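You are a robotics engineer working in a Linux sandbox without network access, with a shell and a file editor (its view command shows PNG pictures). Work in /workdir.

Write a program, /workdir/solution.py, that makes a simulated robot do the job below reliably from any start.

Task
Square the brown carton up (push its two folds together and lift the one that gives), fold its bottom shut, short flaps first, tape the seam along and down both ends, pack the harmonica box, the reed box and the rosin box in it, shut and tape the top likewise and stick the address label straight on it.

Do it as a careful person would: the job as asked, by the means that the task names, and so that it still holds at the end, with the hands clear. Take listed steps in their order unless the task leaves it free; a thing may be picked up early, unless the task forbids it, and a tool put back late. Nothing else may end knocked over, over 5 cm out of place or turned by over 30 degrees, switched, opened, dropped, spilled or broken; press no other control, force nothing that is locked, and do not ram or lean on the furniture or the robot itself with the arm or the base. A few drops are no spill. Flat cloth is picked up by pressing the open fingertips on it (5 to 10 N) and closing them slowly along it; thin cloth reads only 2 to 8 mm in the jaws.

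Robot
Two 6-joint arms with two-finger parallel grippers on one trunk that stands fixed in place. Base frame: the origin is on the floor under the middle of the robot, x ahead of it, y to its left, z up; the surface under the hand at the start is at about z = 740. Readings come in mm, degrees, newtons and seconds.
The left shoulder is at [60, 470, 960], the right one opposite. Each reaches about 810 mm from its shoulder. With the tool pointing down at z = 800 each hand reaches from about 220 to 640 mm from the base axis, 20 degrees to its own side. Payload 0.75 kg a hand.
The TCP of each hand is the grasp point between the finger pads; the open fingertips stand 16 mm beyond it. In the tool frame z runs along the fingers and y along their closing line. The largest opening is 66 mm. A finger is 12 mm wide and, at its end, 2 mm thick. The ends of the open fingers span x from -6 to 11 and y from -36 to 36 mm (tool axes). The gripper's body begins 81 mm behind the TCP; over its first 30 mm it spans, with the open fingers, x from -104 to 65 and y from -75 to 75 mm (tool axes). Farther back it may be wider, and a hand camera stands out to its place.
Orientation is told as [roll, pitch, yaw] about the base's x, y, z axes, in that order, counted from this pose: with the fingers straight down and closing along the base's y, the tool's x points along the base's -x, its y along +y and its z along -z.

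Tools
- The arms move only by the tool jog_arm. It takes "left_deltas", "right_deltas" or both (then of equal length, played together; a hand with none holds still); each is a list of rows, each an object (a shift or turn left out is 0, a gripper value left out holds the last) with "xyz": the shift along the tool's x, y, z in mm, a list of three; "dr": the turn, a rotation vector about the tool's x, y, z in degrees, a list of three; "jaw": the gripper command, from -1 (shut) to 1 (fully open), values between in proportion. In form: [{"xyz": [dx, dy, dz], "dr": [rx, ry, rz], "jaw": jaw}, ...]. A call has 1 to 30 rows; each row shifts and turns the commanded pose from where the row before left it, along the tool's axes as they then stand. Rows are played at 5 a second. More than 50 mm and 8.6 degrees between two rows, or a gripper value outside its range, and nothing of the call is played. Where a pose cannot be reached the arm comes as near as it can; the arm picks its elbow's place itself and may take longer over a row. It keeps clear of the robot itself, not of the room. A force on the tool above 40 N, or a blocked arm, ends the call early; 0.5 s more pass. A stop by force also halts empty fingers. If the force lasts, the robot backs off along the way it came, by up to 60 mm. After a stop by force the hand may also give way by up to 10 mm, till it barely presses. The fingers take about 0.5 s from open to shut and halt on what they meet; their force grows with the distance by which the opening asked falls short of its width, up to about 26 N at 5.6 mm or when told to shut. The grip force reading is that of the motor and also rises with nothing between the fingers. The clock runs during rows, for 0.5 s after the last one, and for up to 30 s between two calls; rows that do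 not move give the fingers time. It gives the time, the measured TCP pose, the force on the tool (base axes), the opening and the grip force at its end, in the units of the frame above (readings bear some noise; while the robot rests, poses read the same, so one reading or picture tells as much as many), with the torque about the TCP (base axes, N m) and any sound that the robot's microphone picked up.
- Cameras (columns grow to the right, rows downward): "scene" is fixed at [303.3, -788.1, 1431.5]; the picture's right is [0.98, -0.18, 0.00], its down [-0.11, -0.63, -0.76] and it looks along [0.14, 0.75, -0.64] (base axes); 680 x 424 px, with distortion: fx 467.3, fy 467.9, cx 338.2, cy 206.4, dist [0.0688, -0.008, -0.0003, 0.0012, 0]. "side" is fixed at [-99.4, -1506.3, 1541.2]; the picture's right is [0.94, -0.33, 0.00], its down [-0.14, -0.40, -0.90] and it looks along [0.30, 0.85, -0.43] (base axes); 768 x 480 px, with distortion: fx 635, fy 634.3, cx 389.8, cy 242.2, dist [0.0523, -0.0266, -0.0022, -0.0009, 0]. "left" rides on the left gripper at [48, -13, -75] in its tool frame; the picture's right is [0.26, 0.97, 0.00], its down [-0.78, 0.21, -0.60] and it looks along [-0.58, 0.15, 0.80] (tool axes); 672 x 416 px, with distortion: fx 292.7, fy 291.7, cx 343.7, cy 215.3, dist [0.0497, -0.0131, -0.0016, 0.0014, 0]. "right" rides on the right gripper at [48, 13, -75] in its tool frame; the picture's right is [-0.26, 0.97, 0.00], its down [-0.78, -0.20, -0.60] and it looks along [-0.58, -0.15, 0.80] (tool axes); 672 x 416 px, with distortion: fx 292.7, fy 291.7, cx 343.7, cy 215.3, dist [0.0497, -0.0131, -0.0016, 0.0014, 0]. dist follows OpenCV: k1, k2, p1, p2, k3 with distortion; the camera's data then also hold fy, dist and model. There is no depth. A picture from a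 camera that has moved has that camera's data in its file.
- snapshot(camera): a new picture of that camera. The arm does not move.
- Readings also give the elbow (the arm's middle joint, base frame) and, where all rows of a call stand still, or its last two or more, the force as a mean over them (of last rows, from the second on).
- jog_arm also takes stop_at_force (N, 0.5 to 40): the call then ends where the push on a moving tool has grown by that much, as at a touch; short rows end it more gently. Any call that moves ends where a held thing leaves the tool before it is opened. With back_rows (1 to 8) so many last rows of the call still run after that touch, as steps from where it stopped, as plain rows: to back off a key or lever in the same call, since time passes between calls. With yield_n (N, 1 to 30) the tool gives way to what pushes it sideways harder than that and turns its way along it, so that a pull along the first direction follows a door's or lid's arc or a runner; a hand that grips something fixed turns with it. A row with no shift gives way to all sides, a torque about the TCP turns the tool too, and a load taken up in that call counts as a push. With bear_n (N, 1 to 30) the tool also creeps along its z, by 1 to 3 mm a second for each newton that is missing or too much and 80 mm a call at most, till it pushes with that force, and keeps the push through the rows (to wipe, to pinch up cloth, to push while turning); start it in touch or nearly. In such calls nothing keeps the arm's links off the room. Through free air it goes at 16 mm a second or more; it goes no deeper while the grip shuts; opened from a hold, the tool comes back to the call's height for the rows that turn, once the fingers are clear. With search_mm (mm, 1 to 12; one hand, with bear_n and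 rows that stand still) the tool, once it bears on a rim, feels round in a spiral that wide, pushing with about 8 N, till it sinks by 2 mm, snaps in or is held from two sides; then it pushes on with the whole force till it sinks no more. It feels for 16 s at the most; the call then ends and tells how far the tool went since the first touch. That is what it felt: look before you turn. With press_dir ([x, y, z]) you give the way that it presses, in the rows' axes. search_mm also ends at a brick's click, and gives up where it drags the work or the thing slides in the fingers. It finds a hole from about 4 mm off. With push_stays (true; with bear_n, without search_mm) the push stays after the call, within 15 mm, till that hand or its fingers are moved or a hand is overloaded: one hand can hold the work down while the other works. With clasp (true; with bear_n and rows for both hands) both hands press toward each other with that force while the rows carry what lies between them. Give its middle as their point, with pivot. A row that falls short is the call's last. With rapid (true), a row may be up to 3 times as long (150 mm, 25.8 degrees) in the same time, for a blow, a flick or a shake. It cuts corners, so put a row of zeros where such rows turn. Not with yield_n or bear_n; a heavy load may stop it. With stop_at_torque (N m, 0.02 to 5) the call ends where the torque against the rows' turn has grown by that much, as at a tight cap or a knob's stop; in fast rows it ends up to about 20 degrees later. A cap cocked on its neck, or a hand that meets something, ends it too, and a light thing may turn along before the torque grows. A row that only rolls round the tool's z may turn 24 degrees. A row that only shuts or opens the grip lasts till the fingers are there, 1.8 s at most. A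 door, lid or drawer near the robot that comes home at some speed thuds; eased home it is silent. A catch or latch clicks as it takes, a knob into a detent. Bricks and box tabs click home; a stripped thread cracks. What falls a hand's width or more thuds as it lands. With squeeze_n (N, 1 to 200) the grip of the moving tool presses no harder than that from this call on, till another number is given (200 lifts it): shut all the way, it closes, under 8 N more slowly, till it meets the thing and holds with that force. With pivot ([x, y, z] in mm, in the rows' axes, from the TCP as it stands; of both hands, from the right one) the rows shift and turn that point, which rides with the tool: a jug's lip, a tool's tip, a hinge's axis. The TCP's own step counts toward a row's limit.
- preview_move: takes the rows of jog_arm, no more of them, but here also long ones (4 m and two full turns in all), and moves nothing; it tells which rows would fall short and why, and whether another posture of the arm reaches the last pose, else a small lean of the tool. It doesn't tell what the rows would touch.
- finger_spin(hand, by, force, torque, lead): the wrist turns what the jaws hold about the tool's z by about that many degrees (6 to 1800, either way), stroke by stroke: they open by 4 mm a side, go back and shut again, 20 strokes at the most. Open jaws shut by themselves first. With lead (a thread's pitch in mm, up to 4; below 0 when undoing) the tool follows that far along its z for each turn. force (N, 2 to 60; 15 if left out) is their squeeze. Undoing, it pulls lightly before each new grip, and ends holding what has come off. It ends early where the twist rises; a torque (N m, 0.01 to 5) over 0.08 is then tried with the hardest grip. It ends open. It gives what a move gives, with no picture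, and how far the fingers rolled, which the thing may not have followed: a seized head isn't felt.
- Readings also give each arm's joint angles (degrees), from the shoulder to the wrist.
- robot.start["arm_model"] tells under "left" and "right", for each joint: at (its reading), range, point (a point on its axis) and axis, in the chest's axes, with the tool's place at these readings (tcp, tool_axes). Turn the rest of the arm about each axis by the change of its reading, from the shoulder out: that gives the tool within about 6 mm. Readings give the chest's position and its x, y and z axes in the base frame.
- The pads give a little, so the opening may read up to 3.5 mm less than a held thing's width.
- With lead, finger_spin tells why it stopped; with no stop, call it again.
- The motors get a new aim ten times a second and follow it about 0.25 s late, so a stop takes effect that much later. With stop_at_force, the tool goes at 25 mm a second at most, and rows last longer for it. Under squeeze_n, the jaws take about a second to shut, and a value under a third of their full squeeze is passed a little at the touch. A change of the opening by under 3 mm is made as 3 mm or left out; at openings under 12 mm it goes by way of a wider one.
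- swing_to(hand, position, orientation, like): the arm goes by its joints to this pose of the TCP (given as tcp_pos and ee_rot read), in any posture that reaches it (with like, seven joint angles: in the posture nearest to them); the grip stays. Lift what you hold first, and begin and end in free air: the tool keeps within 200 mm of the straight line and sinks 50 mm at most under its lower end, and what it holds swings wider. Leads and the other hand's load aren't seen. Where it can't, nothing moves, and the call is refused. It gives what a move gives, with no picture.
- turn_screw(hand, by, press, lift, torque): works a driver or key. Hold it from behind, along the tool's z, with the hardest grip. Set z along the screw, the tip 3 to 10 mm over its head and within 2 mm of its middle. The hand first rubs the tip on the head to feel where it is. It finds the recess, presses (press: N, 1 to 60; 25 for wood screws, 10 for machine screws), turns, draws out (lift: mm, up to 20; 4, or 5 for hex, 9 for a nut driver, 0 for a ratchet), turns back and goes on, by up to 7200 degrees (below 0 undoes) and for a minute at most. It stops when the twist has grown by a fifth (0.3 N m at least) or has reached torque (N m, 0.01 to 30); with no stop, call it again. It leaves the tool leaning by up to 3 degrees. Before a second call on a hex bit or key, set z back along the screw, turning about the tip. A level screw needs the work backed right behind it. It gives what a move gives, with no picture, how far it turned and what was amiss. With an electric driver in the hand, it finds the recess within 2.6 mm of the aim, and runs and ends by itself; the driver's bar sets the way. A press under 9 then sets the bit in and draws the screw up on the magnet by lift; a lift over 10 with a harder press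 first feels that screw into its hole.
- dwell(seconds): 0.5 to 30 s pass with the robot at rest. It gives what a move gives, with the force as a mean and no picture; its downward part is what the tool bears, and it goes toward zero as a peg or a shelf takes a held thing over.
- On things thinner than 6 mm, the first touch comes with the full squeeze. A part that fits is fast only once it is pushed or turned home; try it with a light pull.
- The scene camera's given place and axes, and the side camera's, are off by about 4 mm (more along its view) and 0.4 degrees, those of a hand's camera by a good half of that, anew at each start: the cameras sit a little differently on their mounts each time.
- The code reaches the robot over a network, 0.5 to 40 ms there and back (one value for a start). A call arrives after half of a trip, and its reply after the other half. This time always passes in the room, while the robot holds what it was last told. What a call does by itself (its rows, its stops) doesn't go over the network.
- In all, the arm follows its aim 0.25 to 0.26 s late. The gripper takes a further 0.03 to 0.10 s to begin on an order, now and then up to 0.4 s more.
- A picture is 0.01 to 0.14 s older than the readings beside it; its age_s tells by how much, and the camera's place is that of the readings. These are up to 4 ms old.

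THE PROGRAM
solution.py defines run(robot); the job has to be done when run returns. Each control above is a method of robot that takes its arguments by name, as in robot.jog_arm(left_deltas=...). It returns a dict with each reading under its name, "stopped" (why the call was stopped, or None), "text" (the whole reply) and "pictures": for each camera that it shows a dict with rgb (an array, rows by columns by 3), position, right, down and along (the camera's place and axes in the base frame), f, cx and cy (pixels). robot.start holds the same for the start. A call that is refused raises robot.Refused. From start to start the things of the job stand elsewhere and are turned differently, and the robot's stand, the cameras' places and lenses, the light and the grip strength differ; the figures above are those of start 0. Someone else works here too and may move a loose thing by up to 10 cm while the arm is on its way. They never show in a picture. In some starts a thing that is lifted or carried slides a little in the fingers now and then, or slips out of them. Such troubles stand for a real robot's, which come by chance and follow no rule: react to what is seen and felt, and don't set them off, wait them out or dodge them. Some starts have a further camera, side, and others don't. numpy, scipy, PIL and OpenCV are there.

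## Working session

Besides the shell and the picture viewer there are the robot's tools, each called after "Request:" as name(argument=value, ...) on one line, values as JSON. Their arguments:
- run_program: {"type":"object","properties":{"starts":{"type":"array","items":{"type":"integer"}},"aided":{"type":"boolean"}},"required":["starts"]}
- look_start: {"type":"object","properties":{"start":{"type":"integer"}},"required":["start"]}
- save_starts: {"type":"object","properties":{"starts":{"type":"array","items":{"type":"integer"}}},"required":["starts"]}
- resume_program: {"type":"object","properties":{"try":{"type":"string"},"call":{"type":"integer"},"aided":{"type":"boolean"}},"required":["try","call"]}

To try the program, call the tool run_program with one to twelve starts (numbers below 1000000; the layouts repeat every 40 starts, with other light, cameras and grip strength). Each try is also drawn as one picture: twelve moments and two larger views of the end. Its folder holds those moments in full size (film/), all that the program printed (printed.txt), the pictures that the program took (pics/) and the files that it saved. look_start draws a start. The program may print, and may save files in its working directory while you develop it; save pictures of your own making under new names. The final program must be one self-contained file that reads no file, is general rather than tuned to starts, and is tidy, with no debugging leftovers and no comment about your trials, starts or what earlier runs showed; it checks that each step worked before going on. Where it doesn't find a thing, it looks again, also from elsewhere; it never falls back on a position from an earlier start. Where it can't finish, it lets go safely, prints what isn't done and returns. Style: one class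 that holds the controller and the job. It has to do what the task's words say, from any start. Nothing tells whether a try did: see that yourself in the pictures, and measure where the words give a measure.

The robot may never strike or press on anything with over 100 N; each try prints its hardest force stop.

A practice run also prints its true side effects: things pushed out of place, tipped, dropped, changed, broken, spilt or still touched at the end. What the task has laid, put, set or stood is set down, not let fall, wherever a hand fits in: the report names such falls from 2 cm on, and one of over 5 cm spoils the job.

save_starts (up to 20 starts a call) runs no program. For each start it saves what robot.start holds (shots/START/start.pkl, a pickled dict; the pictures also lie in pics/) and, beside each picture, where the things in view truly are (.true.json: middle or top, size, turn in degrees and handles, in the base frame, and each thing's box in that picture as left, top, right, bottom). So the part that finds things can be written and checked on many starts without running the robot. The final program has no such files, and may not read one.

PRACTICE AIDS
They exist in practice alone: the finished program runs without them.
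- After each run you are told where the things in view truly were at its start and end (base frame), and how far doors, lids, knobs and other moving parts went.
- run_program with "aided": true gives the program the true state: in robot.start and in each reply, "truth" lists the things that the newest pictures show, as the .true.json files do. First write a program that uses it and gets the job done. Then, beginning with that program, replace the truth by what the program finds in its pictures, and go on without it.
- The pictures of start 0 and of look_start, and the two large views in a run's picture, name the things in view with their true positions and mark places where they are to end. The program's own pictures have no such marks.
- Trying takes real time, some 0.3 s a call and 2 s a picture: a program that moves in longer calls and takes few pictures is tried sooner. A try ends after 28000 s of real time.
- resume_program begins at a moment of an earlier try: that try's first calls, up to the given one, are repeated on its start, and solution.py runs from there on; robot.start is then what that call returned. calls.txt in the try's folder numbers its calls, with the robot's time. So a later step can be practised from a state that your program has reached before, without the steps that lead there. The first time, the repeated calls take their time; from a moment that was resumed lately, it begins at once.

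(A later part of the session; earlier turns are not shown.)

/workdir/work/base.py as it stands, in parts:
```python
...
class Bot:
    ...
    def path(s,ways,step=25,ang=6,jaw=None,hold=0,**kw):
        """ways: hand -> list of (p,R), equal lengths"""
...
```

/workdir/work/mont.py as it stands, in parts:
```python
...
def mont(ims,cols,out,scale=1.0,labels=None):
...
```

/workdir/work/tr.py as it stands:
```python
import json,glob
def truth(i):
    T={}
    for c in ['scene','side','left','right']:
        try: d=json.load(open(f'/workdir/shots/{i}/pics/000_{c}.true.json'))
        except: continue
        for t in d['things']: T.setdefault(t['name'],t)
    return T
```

View /workdir/work/c1.png

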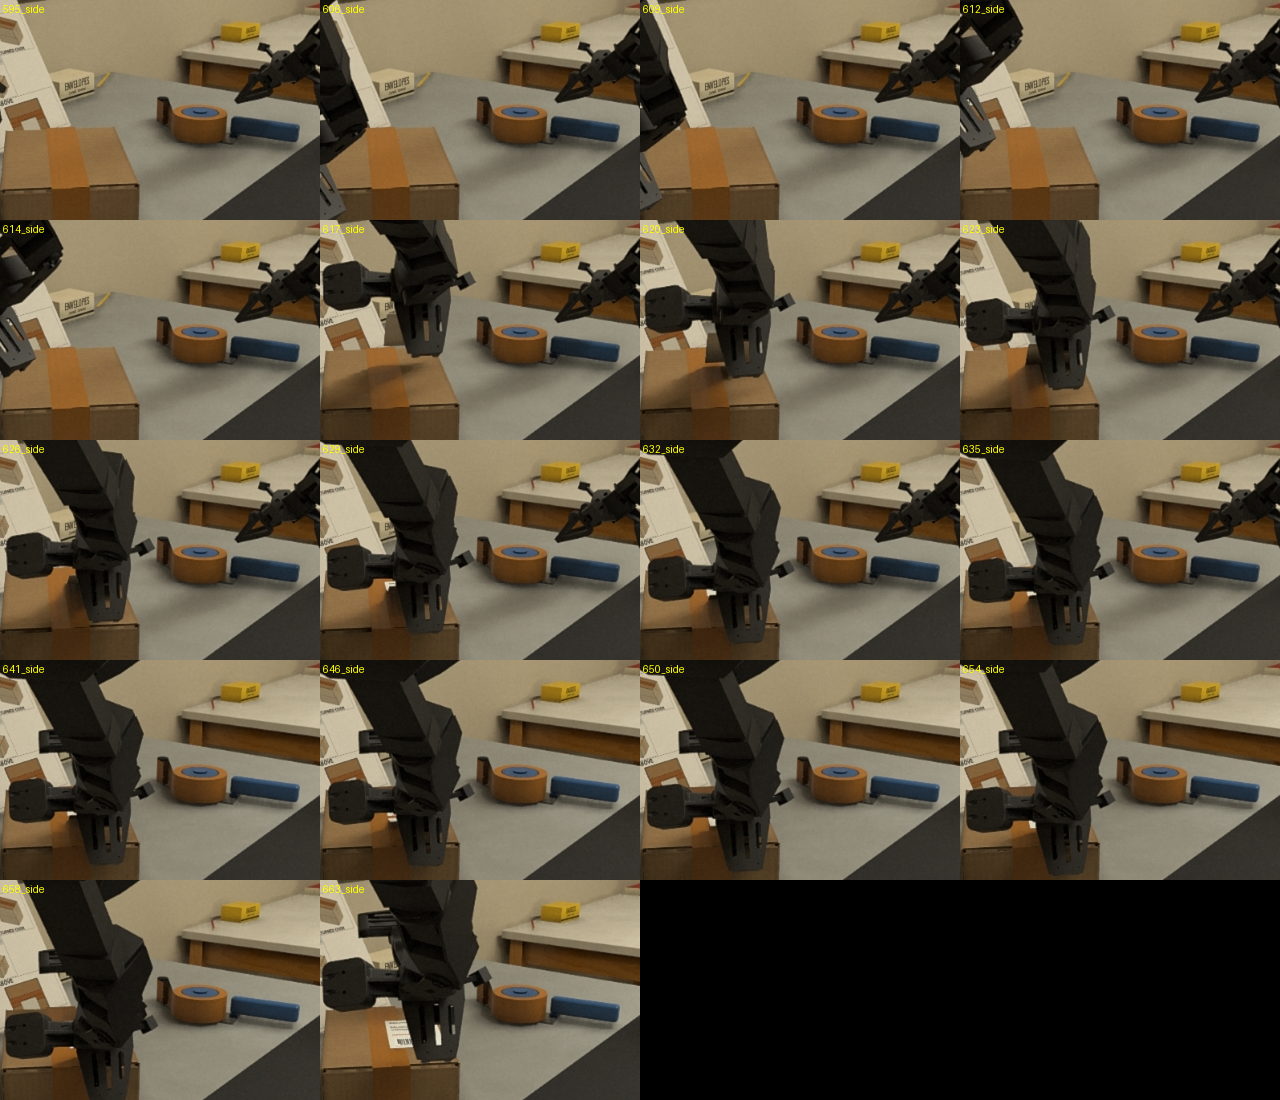

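View /workdir/runs/054_start1/film.png

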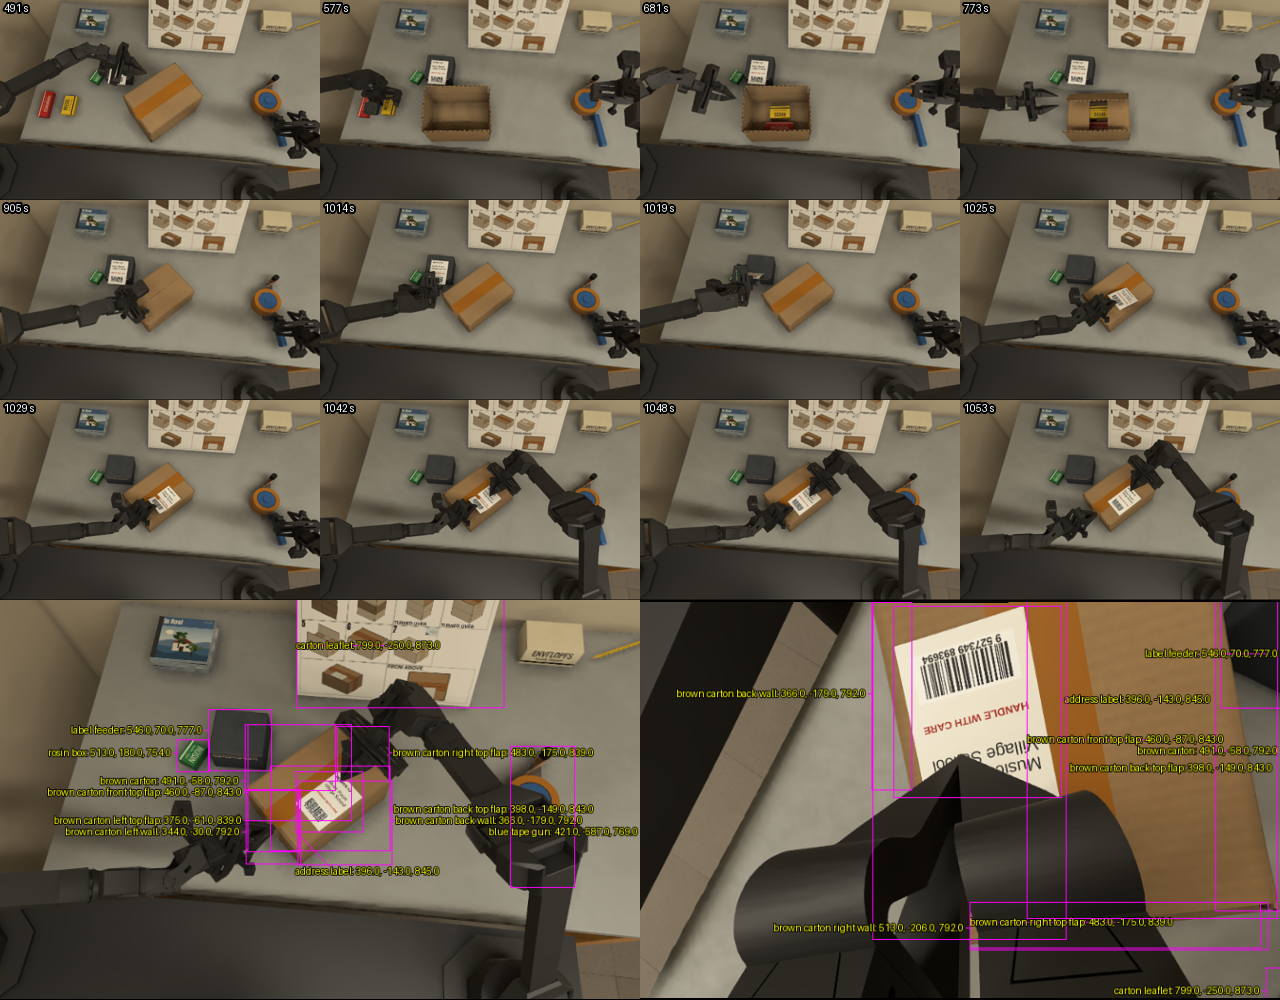

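```bash
cd /workdir
cat work/mont.py work/base.py; python3 - <<'E'
import sys; sys.path.insert(0,'/workdir/work')
from mont import *
I=[Image.open(f'/workdir/shots/{i}/pics/000_scene.png').convert('RGB') for i in range(20)]
mont(I,4,'/workdir/work/m1.png',0.6,[str(i) for i in range(20)])
I=[Image.open(f'/workdir/shots/{i}/pics/000_scene.png').convert('RGB') for i in range(20,40)]
mont(I,4,'/workdir/work/m2.png',0.6,[str(i) for i in range(20,40)])
E
```

```text
import pickle,sys,numpy as np
from PIL import Image, ImageDraw
def mont(ims,cols,out,scale=1.0,labels=None):
    ims=[i if isinstance(i,Image.Image) else Image.fromarray(i) for i in ims]
    ims=[i.resize((int(i.width*scale),int(i.height*scale)),Image.LANCZOS) for i in ims]
    w=max(i.width for i in ims);h=max(i.height for i in ims)
    rows=(len(ims)+cols-1)//cols
    M=Image.new('RGB',(w*cols,h*rows))
    for k,i in enumerate(ims):
        M.paste(i,((k%cols)*w,(k//cols)*h))
        if labels: ImageDraw.Draw(M).text(((k%cols)*w+3,(k//cols)*h+3),str(labels[k]),fill=(255,255,0))
    M.save(out)
import math, time, pickle
import numpy as np, cv2
from scipy.spatial.transform import Rotation as Rot
from scipy.optimize import least_squares
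TABLE=740.0
A=lambda *v: np.array(v,float)
def unit(v): v=np.asarray(v,float); return v/np.linalg.norm(v)
def rx(a):
    c,s=math.cos(math.radians(a)),math.sin(math.radians(a)); return np.array([[1,0,0],[0,c,-s],[0,s,c]])
def ry(a):
    c,s=math.cos(math.radians(a)),math.sin(math.radians(a)); return np.array([[c,0,s],[0,1,0],[-s,0,c]])
def rz(a):
    c,s=math.cos(math.radians(a)),math.sin(math.radians(a)); return np.array([[c,-s,0],[s,c,0],[0,0,1]])
def rv(v): return cv2.Rodrigues(np.radians(np.asarray(v,float)))[0]
def vr(R): return np.degrees(Rot.from_matrix(R).as_rotvec())
DOWN=np.diag([-1.,1,-1])
def rpy2R(r): return rz(r[2])@ry(r[1])@rx(r[0])@DOWN
def R2rpy(R): return Rot.from_matrix(R@DOWN.T).as_euler('xyz',degrees=True)
def frame(z,y=None,x=None):
    z=unit(z)
    if y is not None:
        y=unit(np.asarray(y,float)-z*(z@y)); return np.column_stack([np.cross(y,z),y,z])
    x=unit(np.asarray(x,float)-z*(z@x)); return np.column_stack([x,np.cross(z,x),z])
SG={'left':-1,'right':1}
SH={'left':A(60,470,960),'right':A(60,-470,960)}
L1,L2,L3,OFF=305.9,300.,199.8,11.31
F2T=np.array([[0,0,1.],[0,1,0],[-1,0,0]])
LIM=np.array([[-175,175],[-104,70],[2,178],[-175,175],[-105,126],[-175,175.]])
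def q6(q): return np.array([q[0],q[1],q[3],q[4],q[5],q[6]],float)
def fk(h,q,full=False):
    s=SG[h]; R0=rz(s*q[0]); e=SH[h]+R0@ry(q[1]+OFF)@A(0,0,L1)
    R1=R0@ry(q[1]+q[2]-90); w=e+R1[:,0]*L2
    R2=R1@rx(s*q[3])@ry(q[4]); R3=R2@rx(s*q[5]); p=w+R3[:,0]*L3
    if full: return p,R3@F2T,e,w,[A(0,0,s),R0[:,1],R0[:,1],s*R1[:,0],R2[:,1],s*R2[:,0]],[SH[h],SH[h],e,w,w,w]
    return p,R3@F2T
def ik(h,p,R,near=None):
    s=SG[h]; w=p-R[:,2]*L3-SH[h]; d=np.linalg.norm(w)
    if d>L1+L2-1 or d<120: return []
    az=math.degrees(math.atan2(w[1],w[0])); r=math.hypot(w[0],w[1])
    a=math.degrees(math.atan2(r,w[2]))-math.degrees(math.acos((L1*L1+d*d-L2*L2)/(2*L1*d)))
    er,ez=L1*math.sin(math.radians(a)),L1*math.cos(math.radians(a))
    f=math.degrees(math.atan2(ez-w[2],r-er)); q2=a-OFF; q3=f+90-q2
    M=(rz(az)@ry(f)).T@R@F2T.T
    b=math.degrees(math.acos(np.clip(M[0,0],-1,1)))
    r1=math.degrees(math.atan2(M[1,0],-M[2,0])); r2=math.degrees(math.atan2(M[0,1],M[0,2]))
    wrap=lambda x:(x+180)%360-180
    out=[A(s*az,q2,q3,s*r1,b,s*r2),A(s*az,q2,q3,s*wrap(r1+180),-b,s*wrap(r2+180))]
    out=[q for q in out if np.all(q>=LIM[:,0]) and np.all(q<=LIM[:,1])]
    if near is not None: out.sort(key=lambda q:np.abs(q-near).max())
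    return out
class Cam:
    def __init__(s,d):
        s.rgb=d.get('rgb'); s.p=A(*d['position']); R=np.column_stack([d['right'],d['down'],d['along']]); u,_,v=np.linalg.svd(R); s.R=u@v
        s.K=np.array([[d['f'],0,d['cx']],[0,d.get('fy',d['f']),d['cy']],[0,0,1.]]); s.D=np.array(d.get('dist',[0]*5),float)
    def proj(s,P,p=None,R=None):
        c=(np.atleast_2d(P)-(s.p if p is None else p))@(s.R if R is None else R); z=np.maximum(c[:,2],1e-3); x,y=c[:,0]/z,c[:,1]/z
        r2=np.minimum(x*x+y*y,3.0); k1,k2,p1,p2,k3=s.D; g=1+k1*r2+k2*r2*r2
        return np.column_stack([s.K[0,0]*(x*g+2*p1*x*y+p2*(r2+2*x*x))+s.K[0,2],s.K[1,1]*(y*g+p1*(r2+2*y*y)+2*p2*x*y)+s.K[1,2]])
    def rays(s,uv):
        n=cv2.undistortPointsIter(np.asarray(uv,float).reshape(-1,1,2),s.K,s.D,None,None,(3,20,1e-6)).reshape(-1,2)
        return np.column_stack([n,np.ones(len(n))])@s.R.T
    def plane(s,uv,z):
        d=s.rays(uv); return s.p+d*((z-s.p[2])/d[:,2])[:,None]
class Bot:
    def __init__(s,robot):
        s.r=robot; s.last=dict(robot.start); s.cmd={}; s.log=[]
        for h in SG: s.cmd[h]=s.read(h)
    def read(s,h): return A(*s.last[h+'_tcp_pos']),rpy2R(s.last[h+'_ee_rot'])
    def q(s,h): return q6(s.last[h+'_joint angles'])
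    def take(s,r):
        s.last.update({k:v for k,v in r.items() if k!='pictures'}); return r
    def swing(s,h,p,R,like=None):
        k={} if like is None else {'like':[float(v) for v in np.insert(like,2,0)]}
        r=s.take(s.r.swing_to(hand=h,position=[float(v) for v in p],orientation=[float(v) for v in R2rpy(R)],**k)); s.cmd[h]=(A(*p),R); return r
    def path(s,ways,step=25,ang=6,jaw=None,hold=0,**kw):
        """ways: hand -> list of (p,R), equal lengths"""
        rows={h:[] for h in ways}; poses={h:[] for h in ways}; cur={h:s.cmd[h] for h in ways}
        for k in range(len(next(iter(ways.values())))):
            n=1
            for h in ways:
                p,R=ways[h][k]; n=max(n,math.ceil(np.linalg.norm(p-cur[h][0])/step-1e-6),math.ceil(np.linalg.norm(vr(cur[h][1].T@R))/ang-1e-6))
            for h in ways:
                p,R=ways[h][k]; p0,R0=cur[h]; w=vr(R0.T@R); a,Ra=p0,R0
                for i in range(1,n+1):
                    b=p0+(p-p0)*i/n; Rb=R0@rv(w*i/n)
                    row={'xyz':[float(v) for v in Ra.T@(b-a)],'dr':[float(v) for v in w/n]}
                    if jaw and h in jaw: row['jaw']=jaw[h]
                    rows[h].append(row); poses[h].append((b,Rb)); a,Ra=b,Rb
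                cur[h]=(A(*p),R)
        for h in ways:
            rows[h]+=[{'xyz':[0,0,0]}]*hold; poses[h]+=[poses[h][-1]]*hold
        N=len(rows[h])
        for i in range(0,N,30):
            r=s.take(s.r.jog_arm(**{h+'_deltas':rows[h][i:i+30] for h in ways},**kw))
            if r['stopped']:
                import re
                m=re.search(r'row (\d+)',r['stopped']); k=i+int(m.group(1))-1 if m else i
                for h in ways:
                    P=[s.cmd[h]]+poses[h][i:k+1]; x=s.read(h)[0]; best=None
                    for (a,Ra),(b,Rb) in zip(P,P[1:]):
                        t=np.clip((x-a)@(b-a)/max((b-a)@(b-a),1e-9),0,1); c=a+t*(b-a); d=np.linalg.norm(c-x)
                        if best is None or d<best[0]: best=(d,c,Ra@rv(t*vr(Ra.T@Rb)))
                    s.cmd[h]=best[1:]
                print('   STOP',r['stopped'][:150]); return r
            for h in ways: s.cmd[h]=poses[h][min(i+30,N)-1]
        return r
    def go(s,h,p,R=None,**kw): return s.path({h:[(A(*p),s.cmd[h][1] if R is None else R)]},**kw)
    def jaw(s,h,v,n=3,**kw): return s.take(s.r.jog_arm(**{h+'_deltas':[{'jaw':v}]*n},**kw))
    def snap(s,c):
        r=s.r.snapshot(camera=c); s.truth={t['name']:t for t in r.get('truth',[])}; return r['pictures'][c]
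    def say(s,tag=''):
        print(tag,'t=%.0f'%s.last['clock'],*['%s p%s r%s F%s g%.1f'%(h[0],s.last[h+'_tcp_pos'],s.last[h+'_ee_rot'],s.last[h+'_force'],s.last[h+'_finger_gap']) for h in SG])
```

View /workdir/work/m1.png

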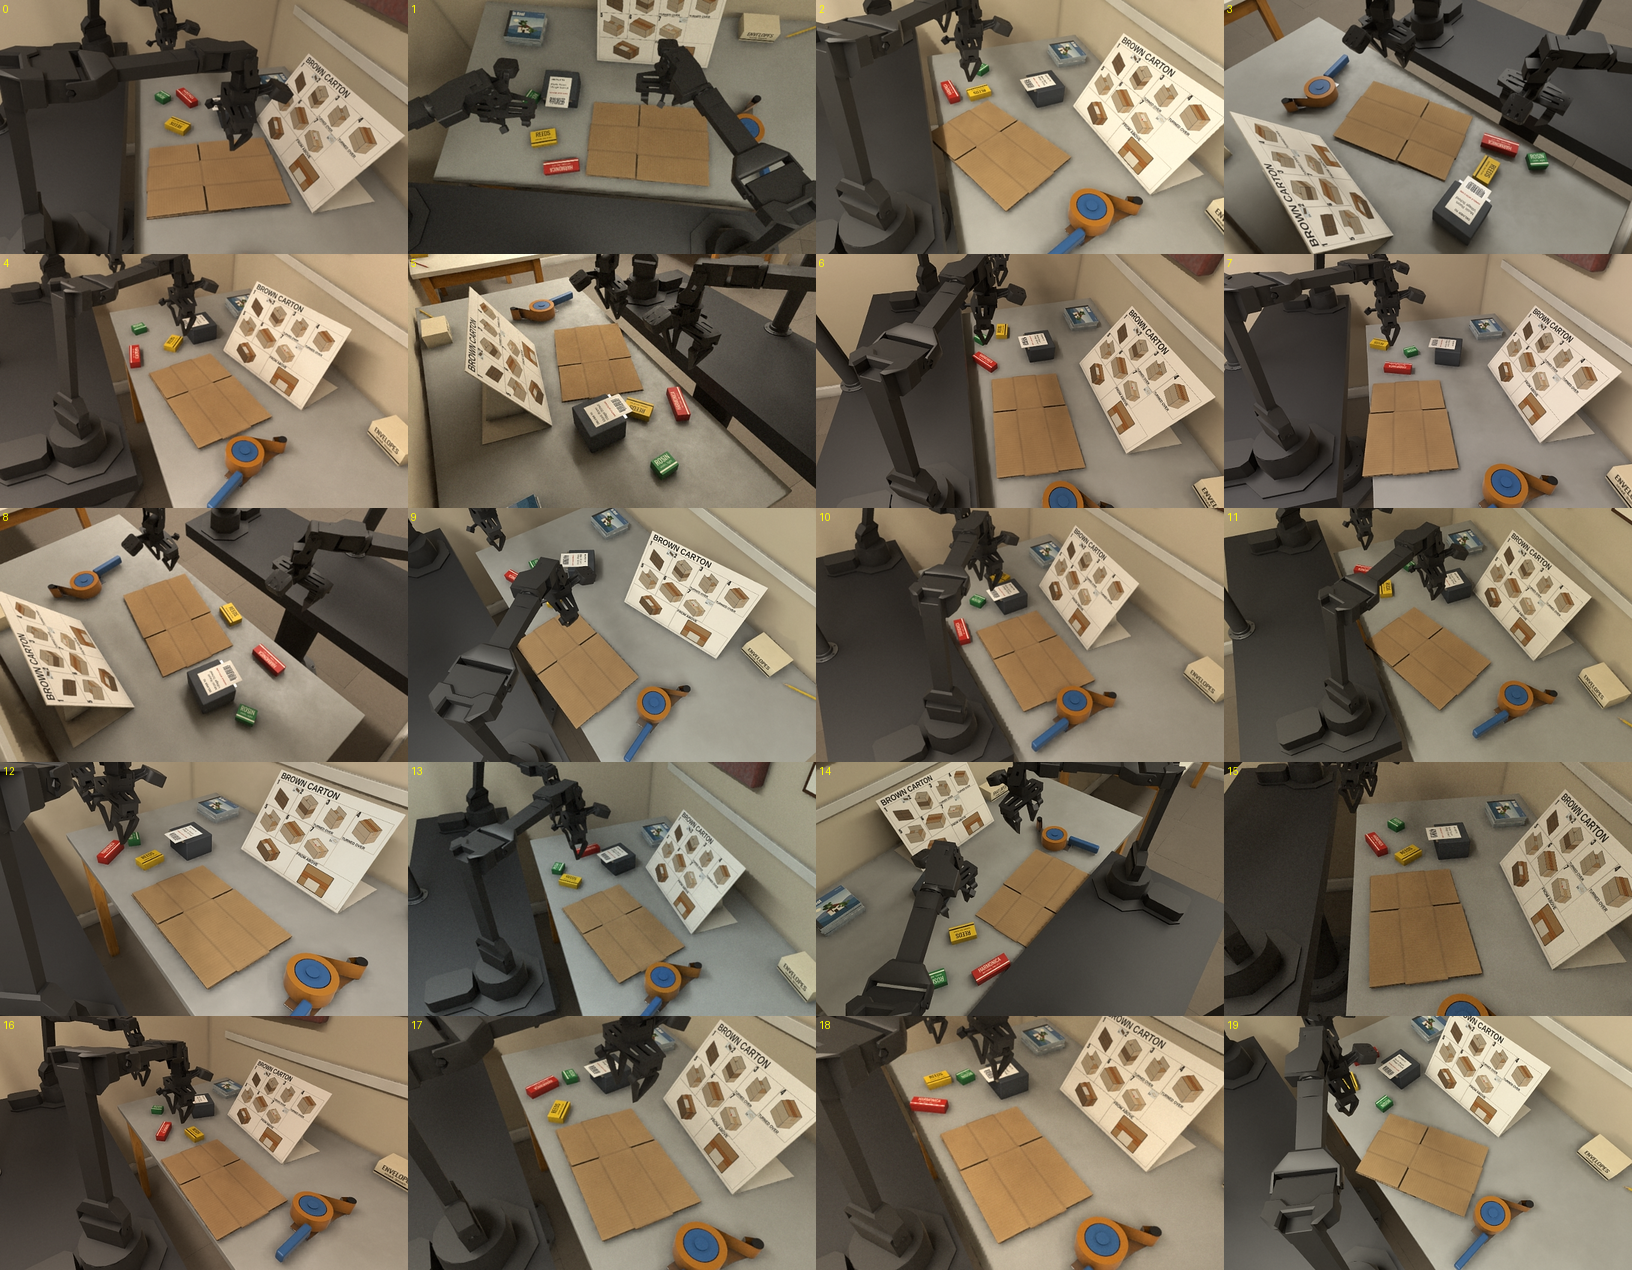

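View /workdir/work/m2.png

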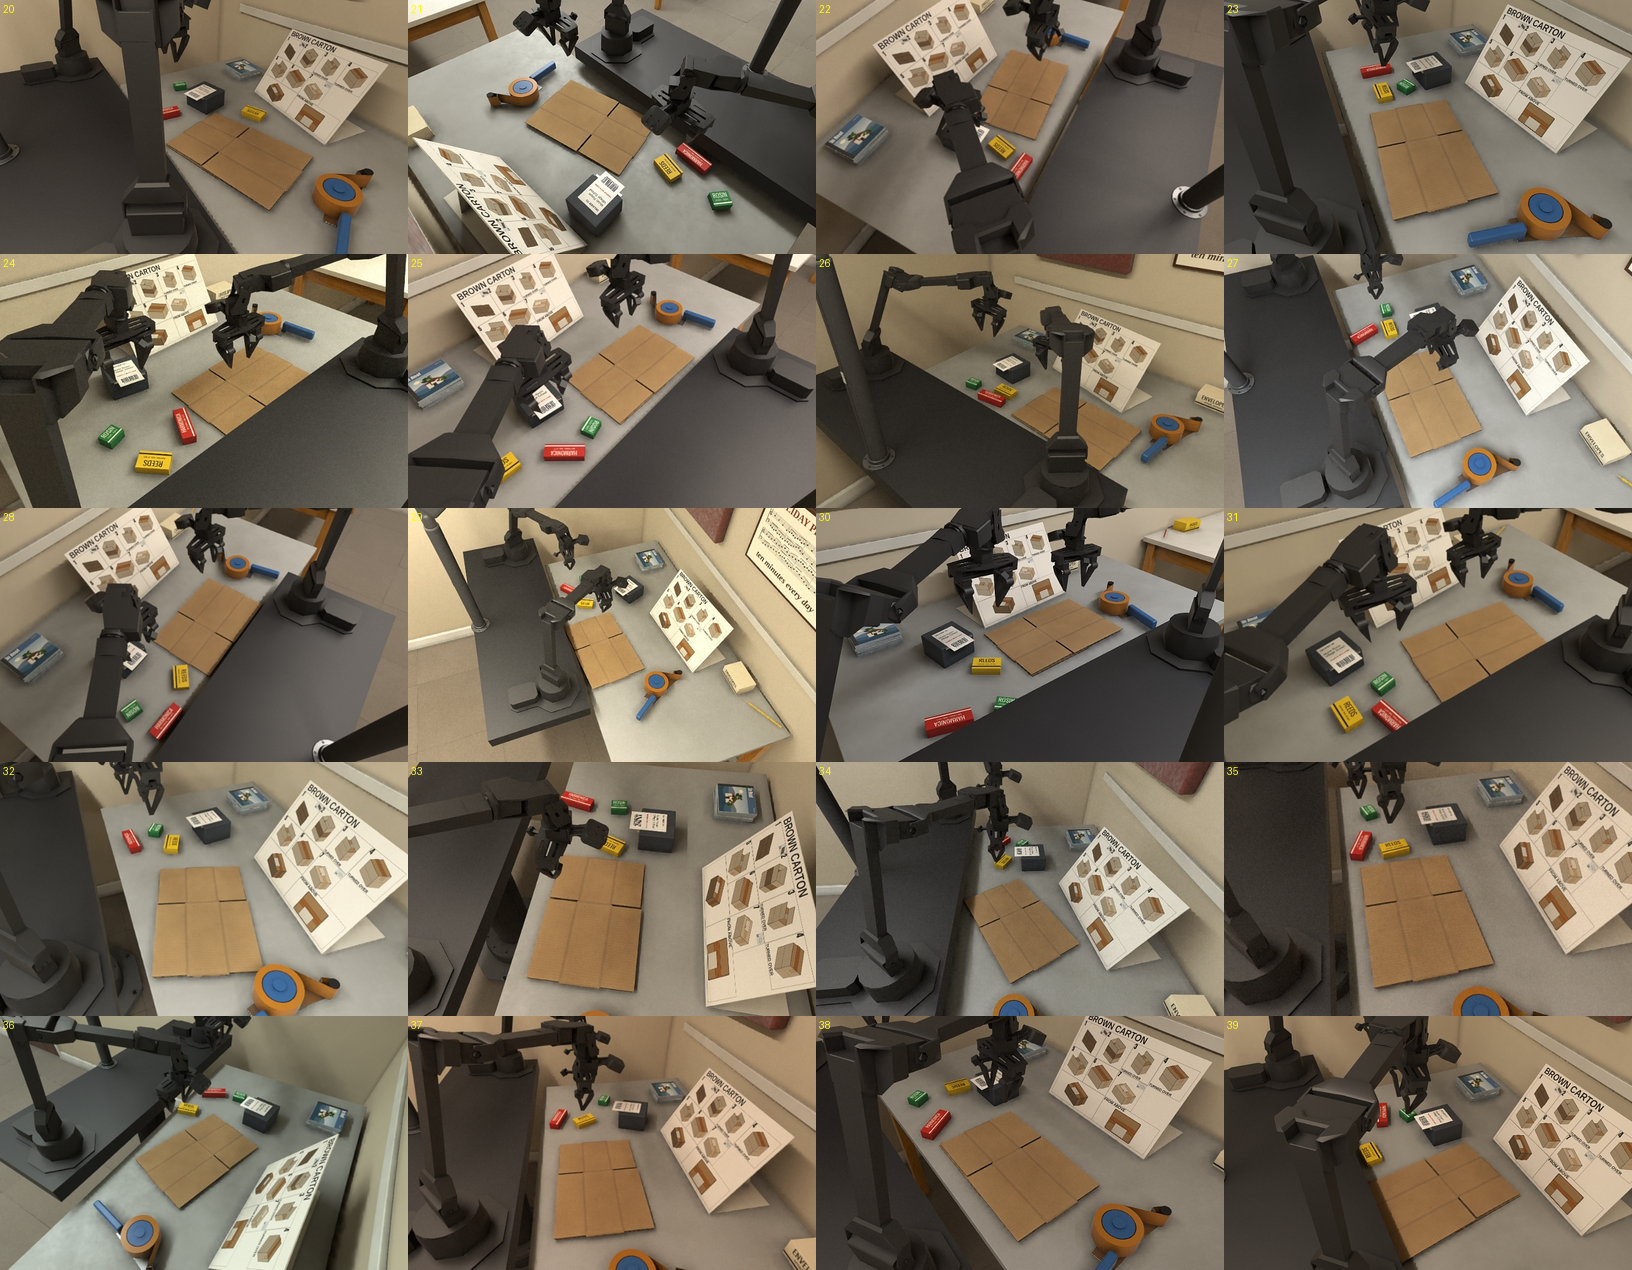

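```bash
cd /workdir; cat work/cal1.py work/cal3.py; cat work/edge.py; cat runs/001_start1/solution.py 2>/dev/null | head -50; ls runs | head -12
```

```text
import sys;sys.path.insert(0,'/workdir/work')
from edge import *
from mont import mont
from tr import truth
def model(T):
    segs=[]
    c=T['brown carton'];R=rz(c['yaw']);o=A(*c['centre'][:2],0)
    W=lambda x,y,z:o+R@A(x,y,z)
    e=135.5;es=132
    for a,b in [((-117,-es,748),(47,-es,753)),((53,-e,753.5),(287,-e,753.5)),((290,-e,753.5),(290,e,753.5)),((287,e,753.5),(53,e,753.5)),((47,es,753),(-117,es,748)),((-120,es,748),(-120,-es,748))]:
        segs.append((W(*a),W(*b),'rb'))
    segs+= [(W(50,55,753),W(50,130,753),'line'),(W(50,-55,753),W(50,-130,753),'line')]
    for n,k in [('harmonica box','red'),('reed box','rb'),('address label','lum')]:
        t=T[n];R=rz(t['yaw']);o=A(*t['centre']);a,b,h=A(*t['size'])/2
        C=[o+R@A(*v) for v in [(-a,-b,h),(a,-b,h),(a,b,h),(-a,b,h)]]
        for i in range(4): segs.append((C[i],C[(i+1)%4],k,n,unit(np.cross(C[(i+1)%4]-C[i],[0,0,1]))))
    return segs
def feats(rgb):
    f=cv2.GaussianBlur(rgb.astype(np.float32),(0,0),.6)
    return {'rb':f[...,0]-f[...,2],'line':f[...,0],'red':f[...,0]-f[...,1],'lum':f[...,2].copy()}
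def fit(cam,segs,mask,p,R):
    F=feats(cam.rgb)
    S=[s for s in segs if len(s)==3 or s[3]=='address label' or (p-s[0])@s[4]<0]
    P,T,I=pts(S);kind=[S[i][2] for i in I]
    for rng in [30,20,12,6,4,3]:
        q,n,ok=measure(cam,F,mask,P,T,kind,p,R,rng)
        f=lambda x:np.concatenate([((cam.proj(P[ok],p+x[:3],rv(x[3:])@R)-q[ok])*n[ok]).sum(1),x[:3]*(.3 if rng>15 else .001)])
        r=least_squares(f,np.zeros(6),loss='cauchy',f_scale=max(.5,rng/8));p=p+r.x[:3];R=rv(r.x[3:])@R
    return p,R,P[ok],q[ok],n[ok],I[ok],r.fun[:-3],S
if __name__=='__main__':
    run,st=sys.argv[1],int(sys.argv[2])
    D=pickle.load(open(f'runs/{run}/cal.pkl','rb'));segs=model(truth(st))
    M={h:fingermask([d['pic']['rgb'] for d in D if d['h']==h]) for h in SG}
    ims=[]
    for d in D:
        cam=Cam(d['pic']);h=d['h'];m=M.get(h,np.zeros(cam.rgb.shape[:2],bool))
        p,R,P,q,n,I,res,S=fit(cam,segs,m,cam.p,cam.R)
        d['true']=(p,R);d['obs']=(P,q,n,I);d['res']=res
        if h in SG:
            pr,Rr=d['read'];Rt=R@cam.R.T@Rr;pt=p+R@cam.R.T@(pr-cam.p)
            print(h[0],len(P),'%.2f'%np.median(abs(res)),'q',d['q'].round(0),'dp',(pt-pr).round(1),'dR base',vr(Rt@Rr.T).round(1),'tool',vr(Rr.T@Rt).round(1))
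        else: print(h,p-cam.p,vr(R@cam.R.T))
        im=cam.rgb.copy()
        for u in cam.proj(pts(S)[0],p,R): cv2.circle(im,tuple(int(round(v)) for v in u),1,(0,255,0),-1)
        ims.append(im)
    pickle.dump(D,open(f'runs/{run}/cal2.pkl','wb'));mont([ims[i] for i in (0,1,2,3,30,31)],2,'work/c1.png')
import sys;sys.path.insert(0,'/workdir/work')
from edge import *
import base
np.set_printoptions(suppress=True,linewidth=200,precision=2)
run=sys.argv[1]
D=pickle.load(open(f'runs/{run}/cal2.pkl','rb'))
def grav(h,q):
    p,R,e,w,ax,pt=fk(h,q,True);z=R[:,2]
    ms=[(0.8,SH[h]+(e-SH[h])*.7,1),(0.75,e+(w-e)*.55,2),(0.75,w+z*85-R[:,0]*15,5)]
    t=np.zeros(6)
    for m,c,l in ms:
        for j in range(l+1): t[j]+=ax[j]@np.cross((c-pt[j])/1000,[0,0,-9.81*m])
    return t
for h in SG:
    E=[d for d in D if d['h']==h]
    for d in E:
        cam=Cam(d['pic']);d['cam']=cam;pr,Rr=d['read'];d['g']=grav(h,d['q'])
        d['rel']=(Rr.T@(cam.p-pr),Rr.T@cam.R)
    cp=np.mean([d['rel'][0] for d in E],0);cR=Rot.from_matrix([d['rel'][1] for d in E]).mean().as_matrix()
    G=dict(off=6,cam=6,comp=6,back=6,err=6,base=3,brot=2,len=2,gain=6,sin=6,cos=6,sagR=1,sagp=1,foc=1,geo=3)
    def pose(d,x):
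        q0=d['q'];q=q0+x['off']+x['comp']*d['g']+x['back']*np.tanh(d['g']/.03)+x['err']*(q0-d['qc'])+x['gain']*q0/100+x['sin']*np.sin(np.radians(q0))+x['cos']*np.cos(np.radians(q0))
        p,R,e,w,_,_=fk(h,q,True);p=p+unit(e-SH[h])*x['len'][0]+unit(w-e)*x['len'][1]
        R=rv(np.cross(R[:,2],[0,0,-1])*x['sagR'])@R@rv(x['cam'][3:]);B=rv([*x['brot'],0])
        return SH[h]+B@(p+R@(cp+x['cam'][:3])-SH[h])+x['base'],B@R@cR
    def res(d,p,R,x):
        P,q,n,I=d['obs'];P=P+(I<8)[:,None]*((P-[390,-250,0])*[x['geo'][0]/135,x['geo'][1]/205,0]+[0,0,x['geo'][2]]);return ((d['cam'].proj(P,p,R)-q)*n).sum(1)
    for names in ['geo','base brot geo','len geo','gain geo','sin cos geo','comp back geo','err geo','sagR geo','base brot len sin cos comp back err geo']:
        ns=['off','cam']+names.split()
        def full(y):
            x={k:np.zeros(n) for k,n in G.items()};i=0
            for k in ns: x[k]=y[i:i+G[k]];i+=G[k]
            return x
        def f(y): x=full(y);return np.concatenate([res(d,*pose(d,x),x) for d in E]+[y*.5])
        r=least_squares(f,np.zeros(sum(G[k] for k in ns)),loss='soft_l1',f_scale=.7);x=full(r.x)
        print(h,'med %.3f'%np.median(abs(r.fun)),*[f'{k}{x[k]}' for k in ns])
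from base import *
def sample(img,uv):
    uv=uv.astype(np.float32); return cv2.remap(img,uv[...,0],uv[...,1],cv2.INTER_LINEAR,borderMode=cv2.BORDER_REPLICATE)
def fingermask(rgbs):
    a=np.stack([r.max(2) for r in rgbs]).astype(np.float32); m=(np.percentile(a,85,axis=0)<75)
    return cv2.dilate(m.astype(np.uint8),np.ones((9,9)))>0
def pts(segs,ds=8):
    P=[];T=[];I=[]
    for i,(a,b,*_) in enumerate(segs):
        a=A(*a);b=A(*b);L=np.linalg.norm(b-a);n=max(2,int(L/ds))
        for t in np.linspace(3/L,1-3/L,n): P.append(a+t*(b-a));T.append((b-a)/L);I.append(i)
    return np.array(P),np.array(T),np.array(I)
def measure(cam,feat,mask,P,T,kind,p,R,rng):
    """kind: channel index, sign: inside on left of direction (seen from above)"""
    uv=cam.proj(P,p,R);t=cam.proj(P+T,p,R)-uv;t/=np.linalg.norm(t,axis=1)[:,None];n=np.column_stack([-t[:,1],t[:,0]])
    s=np.arange(-rng-2,rng+2.01,.5);Q=uv[:,None]+n[:,None]*s[None,:,None]
    H,W=mask.shape;ok=(uv[:,0]>4)&(uv[:,0]<W-5)&(uv[:,1]>4)&(uv[:,1]<H-5)&(((P-p)@R)[:,2]>30)
    bad=sample(mask.astype(np.float32),Q)>0
    out=np.zeros(len(P));st=np.zeros(len(P))
    for k in set(kind):
        m=np.array([x==k for x in kind]);v=sample(feat[k],Q[m])
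        g=np.zeros_like(v)
        if k=='line': g[:,4:-4]=np.minimum(v[:,:-8],v[:,8:])*.5+.25*(v[:,:-8]+v[:,8:])-v[:,4:-4]
        else: g[:,2:-2]=v[:,:-4]-v[:,4:]
        g[bad[m]]=0
        j=np.clip(np.argmax(g,1),1,len(s)-2);r=np.arange(len(j));a,b,c=g[r,j-1],g[r,j],g[r,j+1]
        out[m]=s[j]+.5*np.clip(.5*(a-c)/np.minimum(a-2*b+c,-1e-6),-1,1);st[m]=b
    ok&=(st>12)&~bad[:,len(s)//2]
    return uv+n*out[:,None],n,ok
003_start1
004_start1
005_start1
006_start1
007_start1
008_start1
009_start1
010_start1
011_start1
012_start1
013_start1
014_start1
```

```bash
cd /workdir; python3 - <<'E'
import sys; sys.path.insert(0,'/workdir/work')
from tr import truth
import numpy as np,math
def f(t): return '(%4d,%4d,%4d)'%(t['centre'][0],t['centre'][1],t['yaw']) if t else '(      -       )'
for i in range(40):
    T=truth(i); c=T['brown carton']; a=math.radians(c['yaw']); m=np.array(c['centre'][:2])+85*np.array([math.cos(a),math.sin(a)])
    print('%2d flat(%4d,%4d,%4d)'%(i,*m,c['yaw']),'fd',f(T.get('label feeder')),'h',f(T.get('harmonica box')),'re',f(T.get('reed box')),'ro',f(T.get('rosin box')),'g',f(T.get('blue tape gun')),'lf',f(T.get('carton leaflet')))
T=truth(1)
for k in ('label feeder','address label','carton leaflet','blue tape gun'): print(T.get(k))
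E
cat work/top40.py
```

```text
 0 flat( 443,-230,  -4) fd ( 575,  37, -92) h ( 417, 184, -66) re ( 359,   9, 139) ro ( 317, 203, 127) g (      -       ) lf (      -       )
 1 flat( 390,-250, -90) fd ( 546,  70, -90) h ( 274,  33, 102) re ( 369, 109, -75) ro ( 513, 178, 156) g ( 414,-586,  10) lf (      -       )
 2 flat( 367,-200, -63) fd (      -       ) h ( 266, 123, 100) re ( 372,  89,-172) ro ( 415, 247,  38) g (      -       ) lf (      -       )
 3 flat( 415,-280, -75) fd ( 547,  46, -89) h ( 283,  15, -73) re ( 389,  30,   4) ro ( 261, 135, 133) g (      -       ) lf (      -       )
 4 flat( 476,-301, -82) fd (      -       ) h ( 288,  -7,-101) re ( 459,  28,  49) ro ( 348, 186,  13) g (      -       ) lf (      -       )
 5 flat( 395,-282,-107) fd ( 526,  21, -90) h ( 273,  60,-112) re ( 393,  18, -51) ro ( 438, 209,-176) g (      -       ) lf ( 700,-280,-101)
 6 flat( 385,-217, -95) fd ( 496, 120, -90) h ( 253,  93, -53) re ( 359, 289,  78) ro ( 255, 250, -50) g (      -       ) lf (      -       )
 7 flat( 381,-325, -96) fd (      -       ) h ( 378, -39, 162) re ( 315, 169, 151) ro ( 450,  76,-164) g (      -       ) lf (      -       )
 8 flat( 508,-263,-104) fd (      -       ) h ( 382,  89, -93) re ( 339,-137,  75) ro ( 575, 171, 115) g (      -       ) lf (      -       )
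 9 flat( 351,-227, -84) fd (      -       ) h ( 342, 228, 113) re ( 429,  55,  45) ro ( 440, 257, -95) g (      -       ) lf (      -       )
10 flat( 426,-263, -91) fd ( 487,  35, -90) h ( 245, -42,  81) re ( 528, 204, -65) ro ( 372,  95, 122) g (      -       ) lf (      -       )
11 flat( 383,-282, -68) fd (      -       ) h ( 310, 237, 143) re ( 352,  98,-104) ro ( 500, 210, 110) g (      -       ) lf (      -       )
12 flat( 490,-250, -90) fd ( 646,  70, -90) h ( 390, 198,  37) re ( 483,  76,   9) ro ( 496, 236,  71) g (      -       ) lf (      -       )
13 flat( 468,-304, -77) fd ( 590,  54, -75) h ( 491, 194,-170) re ( 360,   1, -39) ro ( 331, 104,  59) g (      -       ) lf (      -       )
14 flat( 305,-306, -86) fd ( 605, -81, -68) h ( 241,  19,-108) re ( 401, -13,  57) ro ( 348, 146,  59) g (      -       ) lf (      -       )
15 flat( 440,-300, -90) fd ( 596,  20, -90) h ( 330,  67, -67) re ( 442, -11,  35) ro ( 411, 188, -53) g (      -       ) lf (      -       )
16 flat( 441,-317, -91) fd (      -       ) h ( 403,  53,-132) re ( 507, -40, -87) ro ( 458, 254, -41) g (      -       ) lf (      -       )
17 flat( 439,-328, -92) fd ( 579,  43, -84) h ( 339, 100,-163) re ( 351, -52,  53) ro ( 450, 119, -91) g (      -       ) lf (      -       )
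18 flat( 390,-300, -90) fd ( 546,  20, -90) h ( 270,  38, -37) re ( 340, 158,   1) ro ( 435, 127,-170) g (      -       ) lf (      -       )
19 flat( 428,-233, -60) fd ( 589, 148, -83) h ( 518, 321,  -6) re ( 389, 234,  76) ro ( 447,  55,-171) g (      -       ) lf (      -       )
20 flat( 420,-230, -72) fd ( 483,  79, -76) h ( 299,  81,  -7) re ( 608, -93, 114) ro ( 458, 267, 168) g (      -       ) lf (      -       )
21 flat( 355,-297, -77) fd ( 567, -40, -87) h ( 221,  56, -92) re ( 308,  21,-102) ro ( 284, 197, 144) g ( 419,-596,   8) lf (      -       )
22 flat( 420,-225, -85) fd ( 492,  77, -89) h ( 267,  99,  84) re ( 358,  50, -15) ro ( 324, 234,  97) g (      -       ) lf (      -       )
23 flat( 394,-244, -97) fd ( 557,  86, -87) h ( 375, 202, 177) re ( 357,  57, -93) ro ( 447,  56, 113) g (      -       ) lf (      -       )
24 flat( 344,-189, -89) fd (      -       ) h ( 328,  81, -24) re ( 283, 217,  43) ro ( 432, 255, -70) g (      -       ) lf (      -       )
25 flat( 373,-263, -92) fd ( 479,  71, -98) h ( 299, 127,  42) re ( 388, 274, -95) ro ( 302,  17, 106) g (      -       ) lf (      -       )
26 flat( 404,-291, -94) fd ( 503, 109, -98) h ( 298,  41, -80) re ( 372,  31, -87) ro ( 323, 176, -80) g (      -       ) lf (      -       )
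27 flat( 390,-250, -90) fd ( 546,  70, -90) h ( 265, 127,-162) re ( 372, 116, -93) ro ( 395, 225, -97) g (      -       ) lf (      -       )
28 flat( 340,-250, -90) fd ( 496,  70, -90) h ( 230, 163, -92) re ( 284,  16, 131) ro ( 346, 199,  74) g (      -       ) lf (      -       )
29 flat( 338,-265, -85) fd (      -       ) h ( 288, 169, 128) re ( 343,  44, 155) ro ( 386, 225,  83) g (      -       ) lf (      -       )
30 flat( 440,-313, -89) fd (      -       ) h ( 275, 165,  72) re ( 409, -23,-126) ro ( 236,  23,-133) g (      -       ) lf (      -       )
31 flat( 338,-275, -95) fd (      -       ) h ( 250,  79,  13) re ( 331, 168,-177) ro ( 364,  44, -78) g (      -       ) lf (      -       )
32 flat( 450,-324,-108) fd ( 625,  51, -86) h ( 325,  91,  95) re ( 462,  22,-113) ro ( 428, 129,-124) g (      -       ) lf (      -       )
33 flat( 440,-200, -90) fd (      -       ) h ( 312, 242, -15) re ( 456,  59, 158) ro ( 463, 234,   4) g (      -       ) lf (      -       )
34 flat( 386,-225, -63) fd ( 480, 130, -91) h ( 330, 299,  49) re ( 341, 135,-123) ro ( 443, 284,  51) g (      -       ) lf (      -       )
35 flat( 390,-300, -90) fd ( 546,  20, -90) h ( 269,  -7,-111) re ( 368, -44,   9) ro ( 311, 176, -73) g (      -       ) lf (      -       )
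36 flat( 435,-190,-108) fd (      -       ) h ( 302, 166,  29) re ( 261,   1,  15) ro ( 426, 201,   4) g (      -       ) lf (      -       )
37 flat( 408,-272, -92) fd ( 594,  50,-111) h ( 280, 102,  69) re ( 389,  73,  25) ro ( 496, 231,  64) g (      -       ) lf (      -       )
38 flat( 440,-300, -90) fd (      -       ) h ( 336, -18,  33) re ( 495, 130, 170) ro ( 347, 147,  25) g (      -       ) lf (      -       )
39 flat( 370,-227,-172) fd ( 496,  20, -90) h ( 336, 187,-108) re ( 233,   4,  94) ro ( 426, 149, -77) g (      -       ) lf (      -       )
{'name': 'label feeder', 'centre': [546.0, 70.0, 777.0], 'size': [120.0, 118.0, 75.0], 'yaw': -90.0, 'tilt': 0, 'foot_top_z': [740.0, 815.0], 'box': [221, 116, 288, 181]}
{'name': 'address label', 'centre': [520.0, 70.0, 815.0], 'size': [76.0, 114.0, 0.0], 'yaw': -90.0, 'tilt': 0, 'foot_top_z': [814.0, 816.0], 'box': [229, 127, 273, 180]}
None
{'name': 'blue tape gun', 'centre': [414.0, -586.0, 769.0], 'size': [307.0, 125.0, 58.0], 'yaw': 10.0, 'tilt': 0, 'foot_top_z': [740.0, 798.0], 'handles': [[325.0, -619.0, 769.0]], 'box': [548, 159, 604, 294]}
import sys; sys.path.insert(0,'/workdir/work')
from base import *
ims=[]
S=4
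X,Y=np.meshgrid(np.arange(900,100,-S),np.arange(560,-860,-S),indexing='ij')
P=np.column_stack([X.ravel(),Y.ravel(),np.full(X.size,740)])
for i in range(int(sys.argv[1]),int(sys.argv[2])):
    st=pickle.load(open(f'/workdir/shots/{i}/start.pkl','rb')); c=Cam(st['pictures'][sys.argv[3]]) if sys.argv[3] in st['pictures'] else Cam(st['pictures']['scene'])
    uv=c.proj(P).reshape(*X.shape,2).astype(np.float32); im=cv2.remap(c.rgb,uv[...,0],uv[...,1],cv2.INTER_LINEAR)
    im=(255*(im/255.)**.7).astype(np.uint8)
    for x in range(200,900,100):
        for y in range(-800,600,100): cv2.circle(im,((560-y)//S,(900-x)//S),1,(0,255,255) if x==300 or y==0 else (255,255,255),-1)
    cv2.putText(im,str(i),(3,14),0,.5,(255,255,0)); ims.append(im[:,:,::-1])
cv2.imwrite('/workdir/work/c1.png',np.vstack([np.hstack(ims[r:r+5]) for r in range(0,len(ims),5)]))
```

```bash
cd /workdir; python3 - <<'E'
import sys,glob; sys.path.insert(0,'/workdir/work')
from mont import *
F=['runs/023_start0/pics/003_right.png','runs/023_start0/pics/006_left.png','runs/023_start14/pics/003_right.png','runs/023_start14/pics/006_left.png']
mont([Image.open(f).convert('RGB') for f in F],2,'work/c1.png',1.0)
E
cat runs/023_start0/pics/003_right.json; ls runs/04[5-9]*/pics/*right.png runs/05*/pics/*right.png 2>/dev/null | head -30
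```

```text
{"position": [319.6, -483.6, 1309.6], "right": [-0.0117, -0.9979, 0.0631], "down": [-0.9999, 0.0122, 0.0096], "along": [-0.0104, -0.063, -0.998], "f": 292.7, "cx": 343.7, "cy": 215.3, "fy": 291.7, "dist": [0.0497, -0.0131, -0.0016, 0.0014, 0], "model": "radial", "age_s": 0.026}runs/047_start1/pics/297_right.png
runs/048_start1/pics/000_right.png
```

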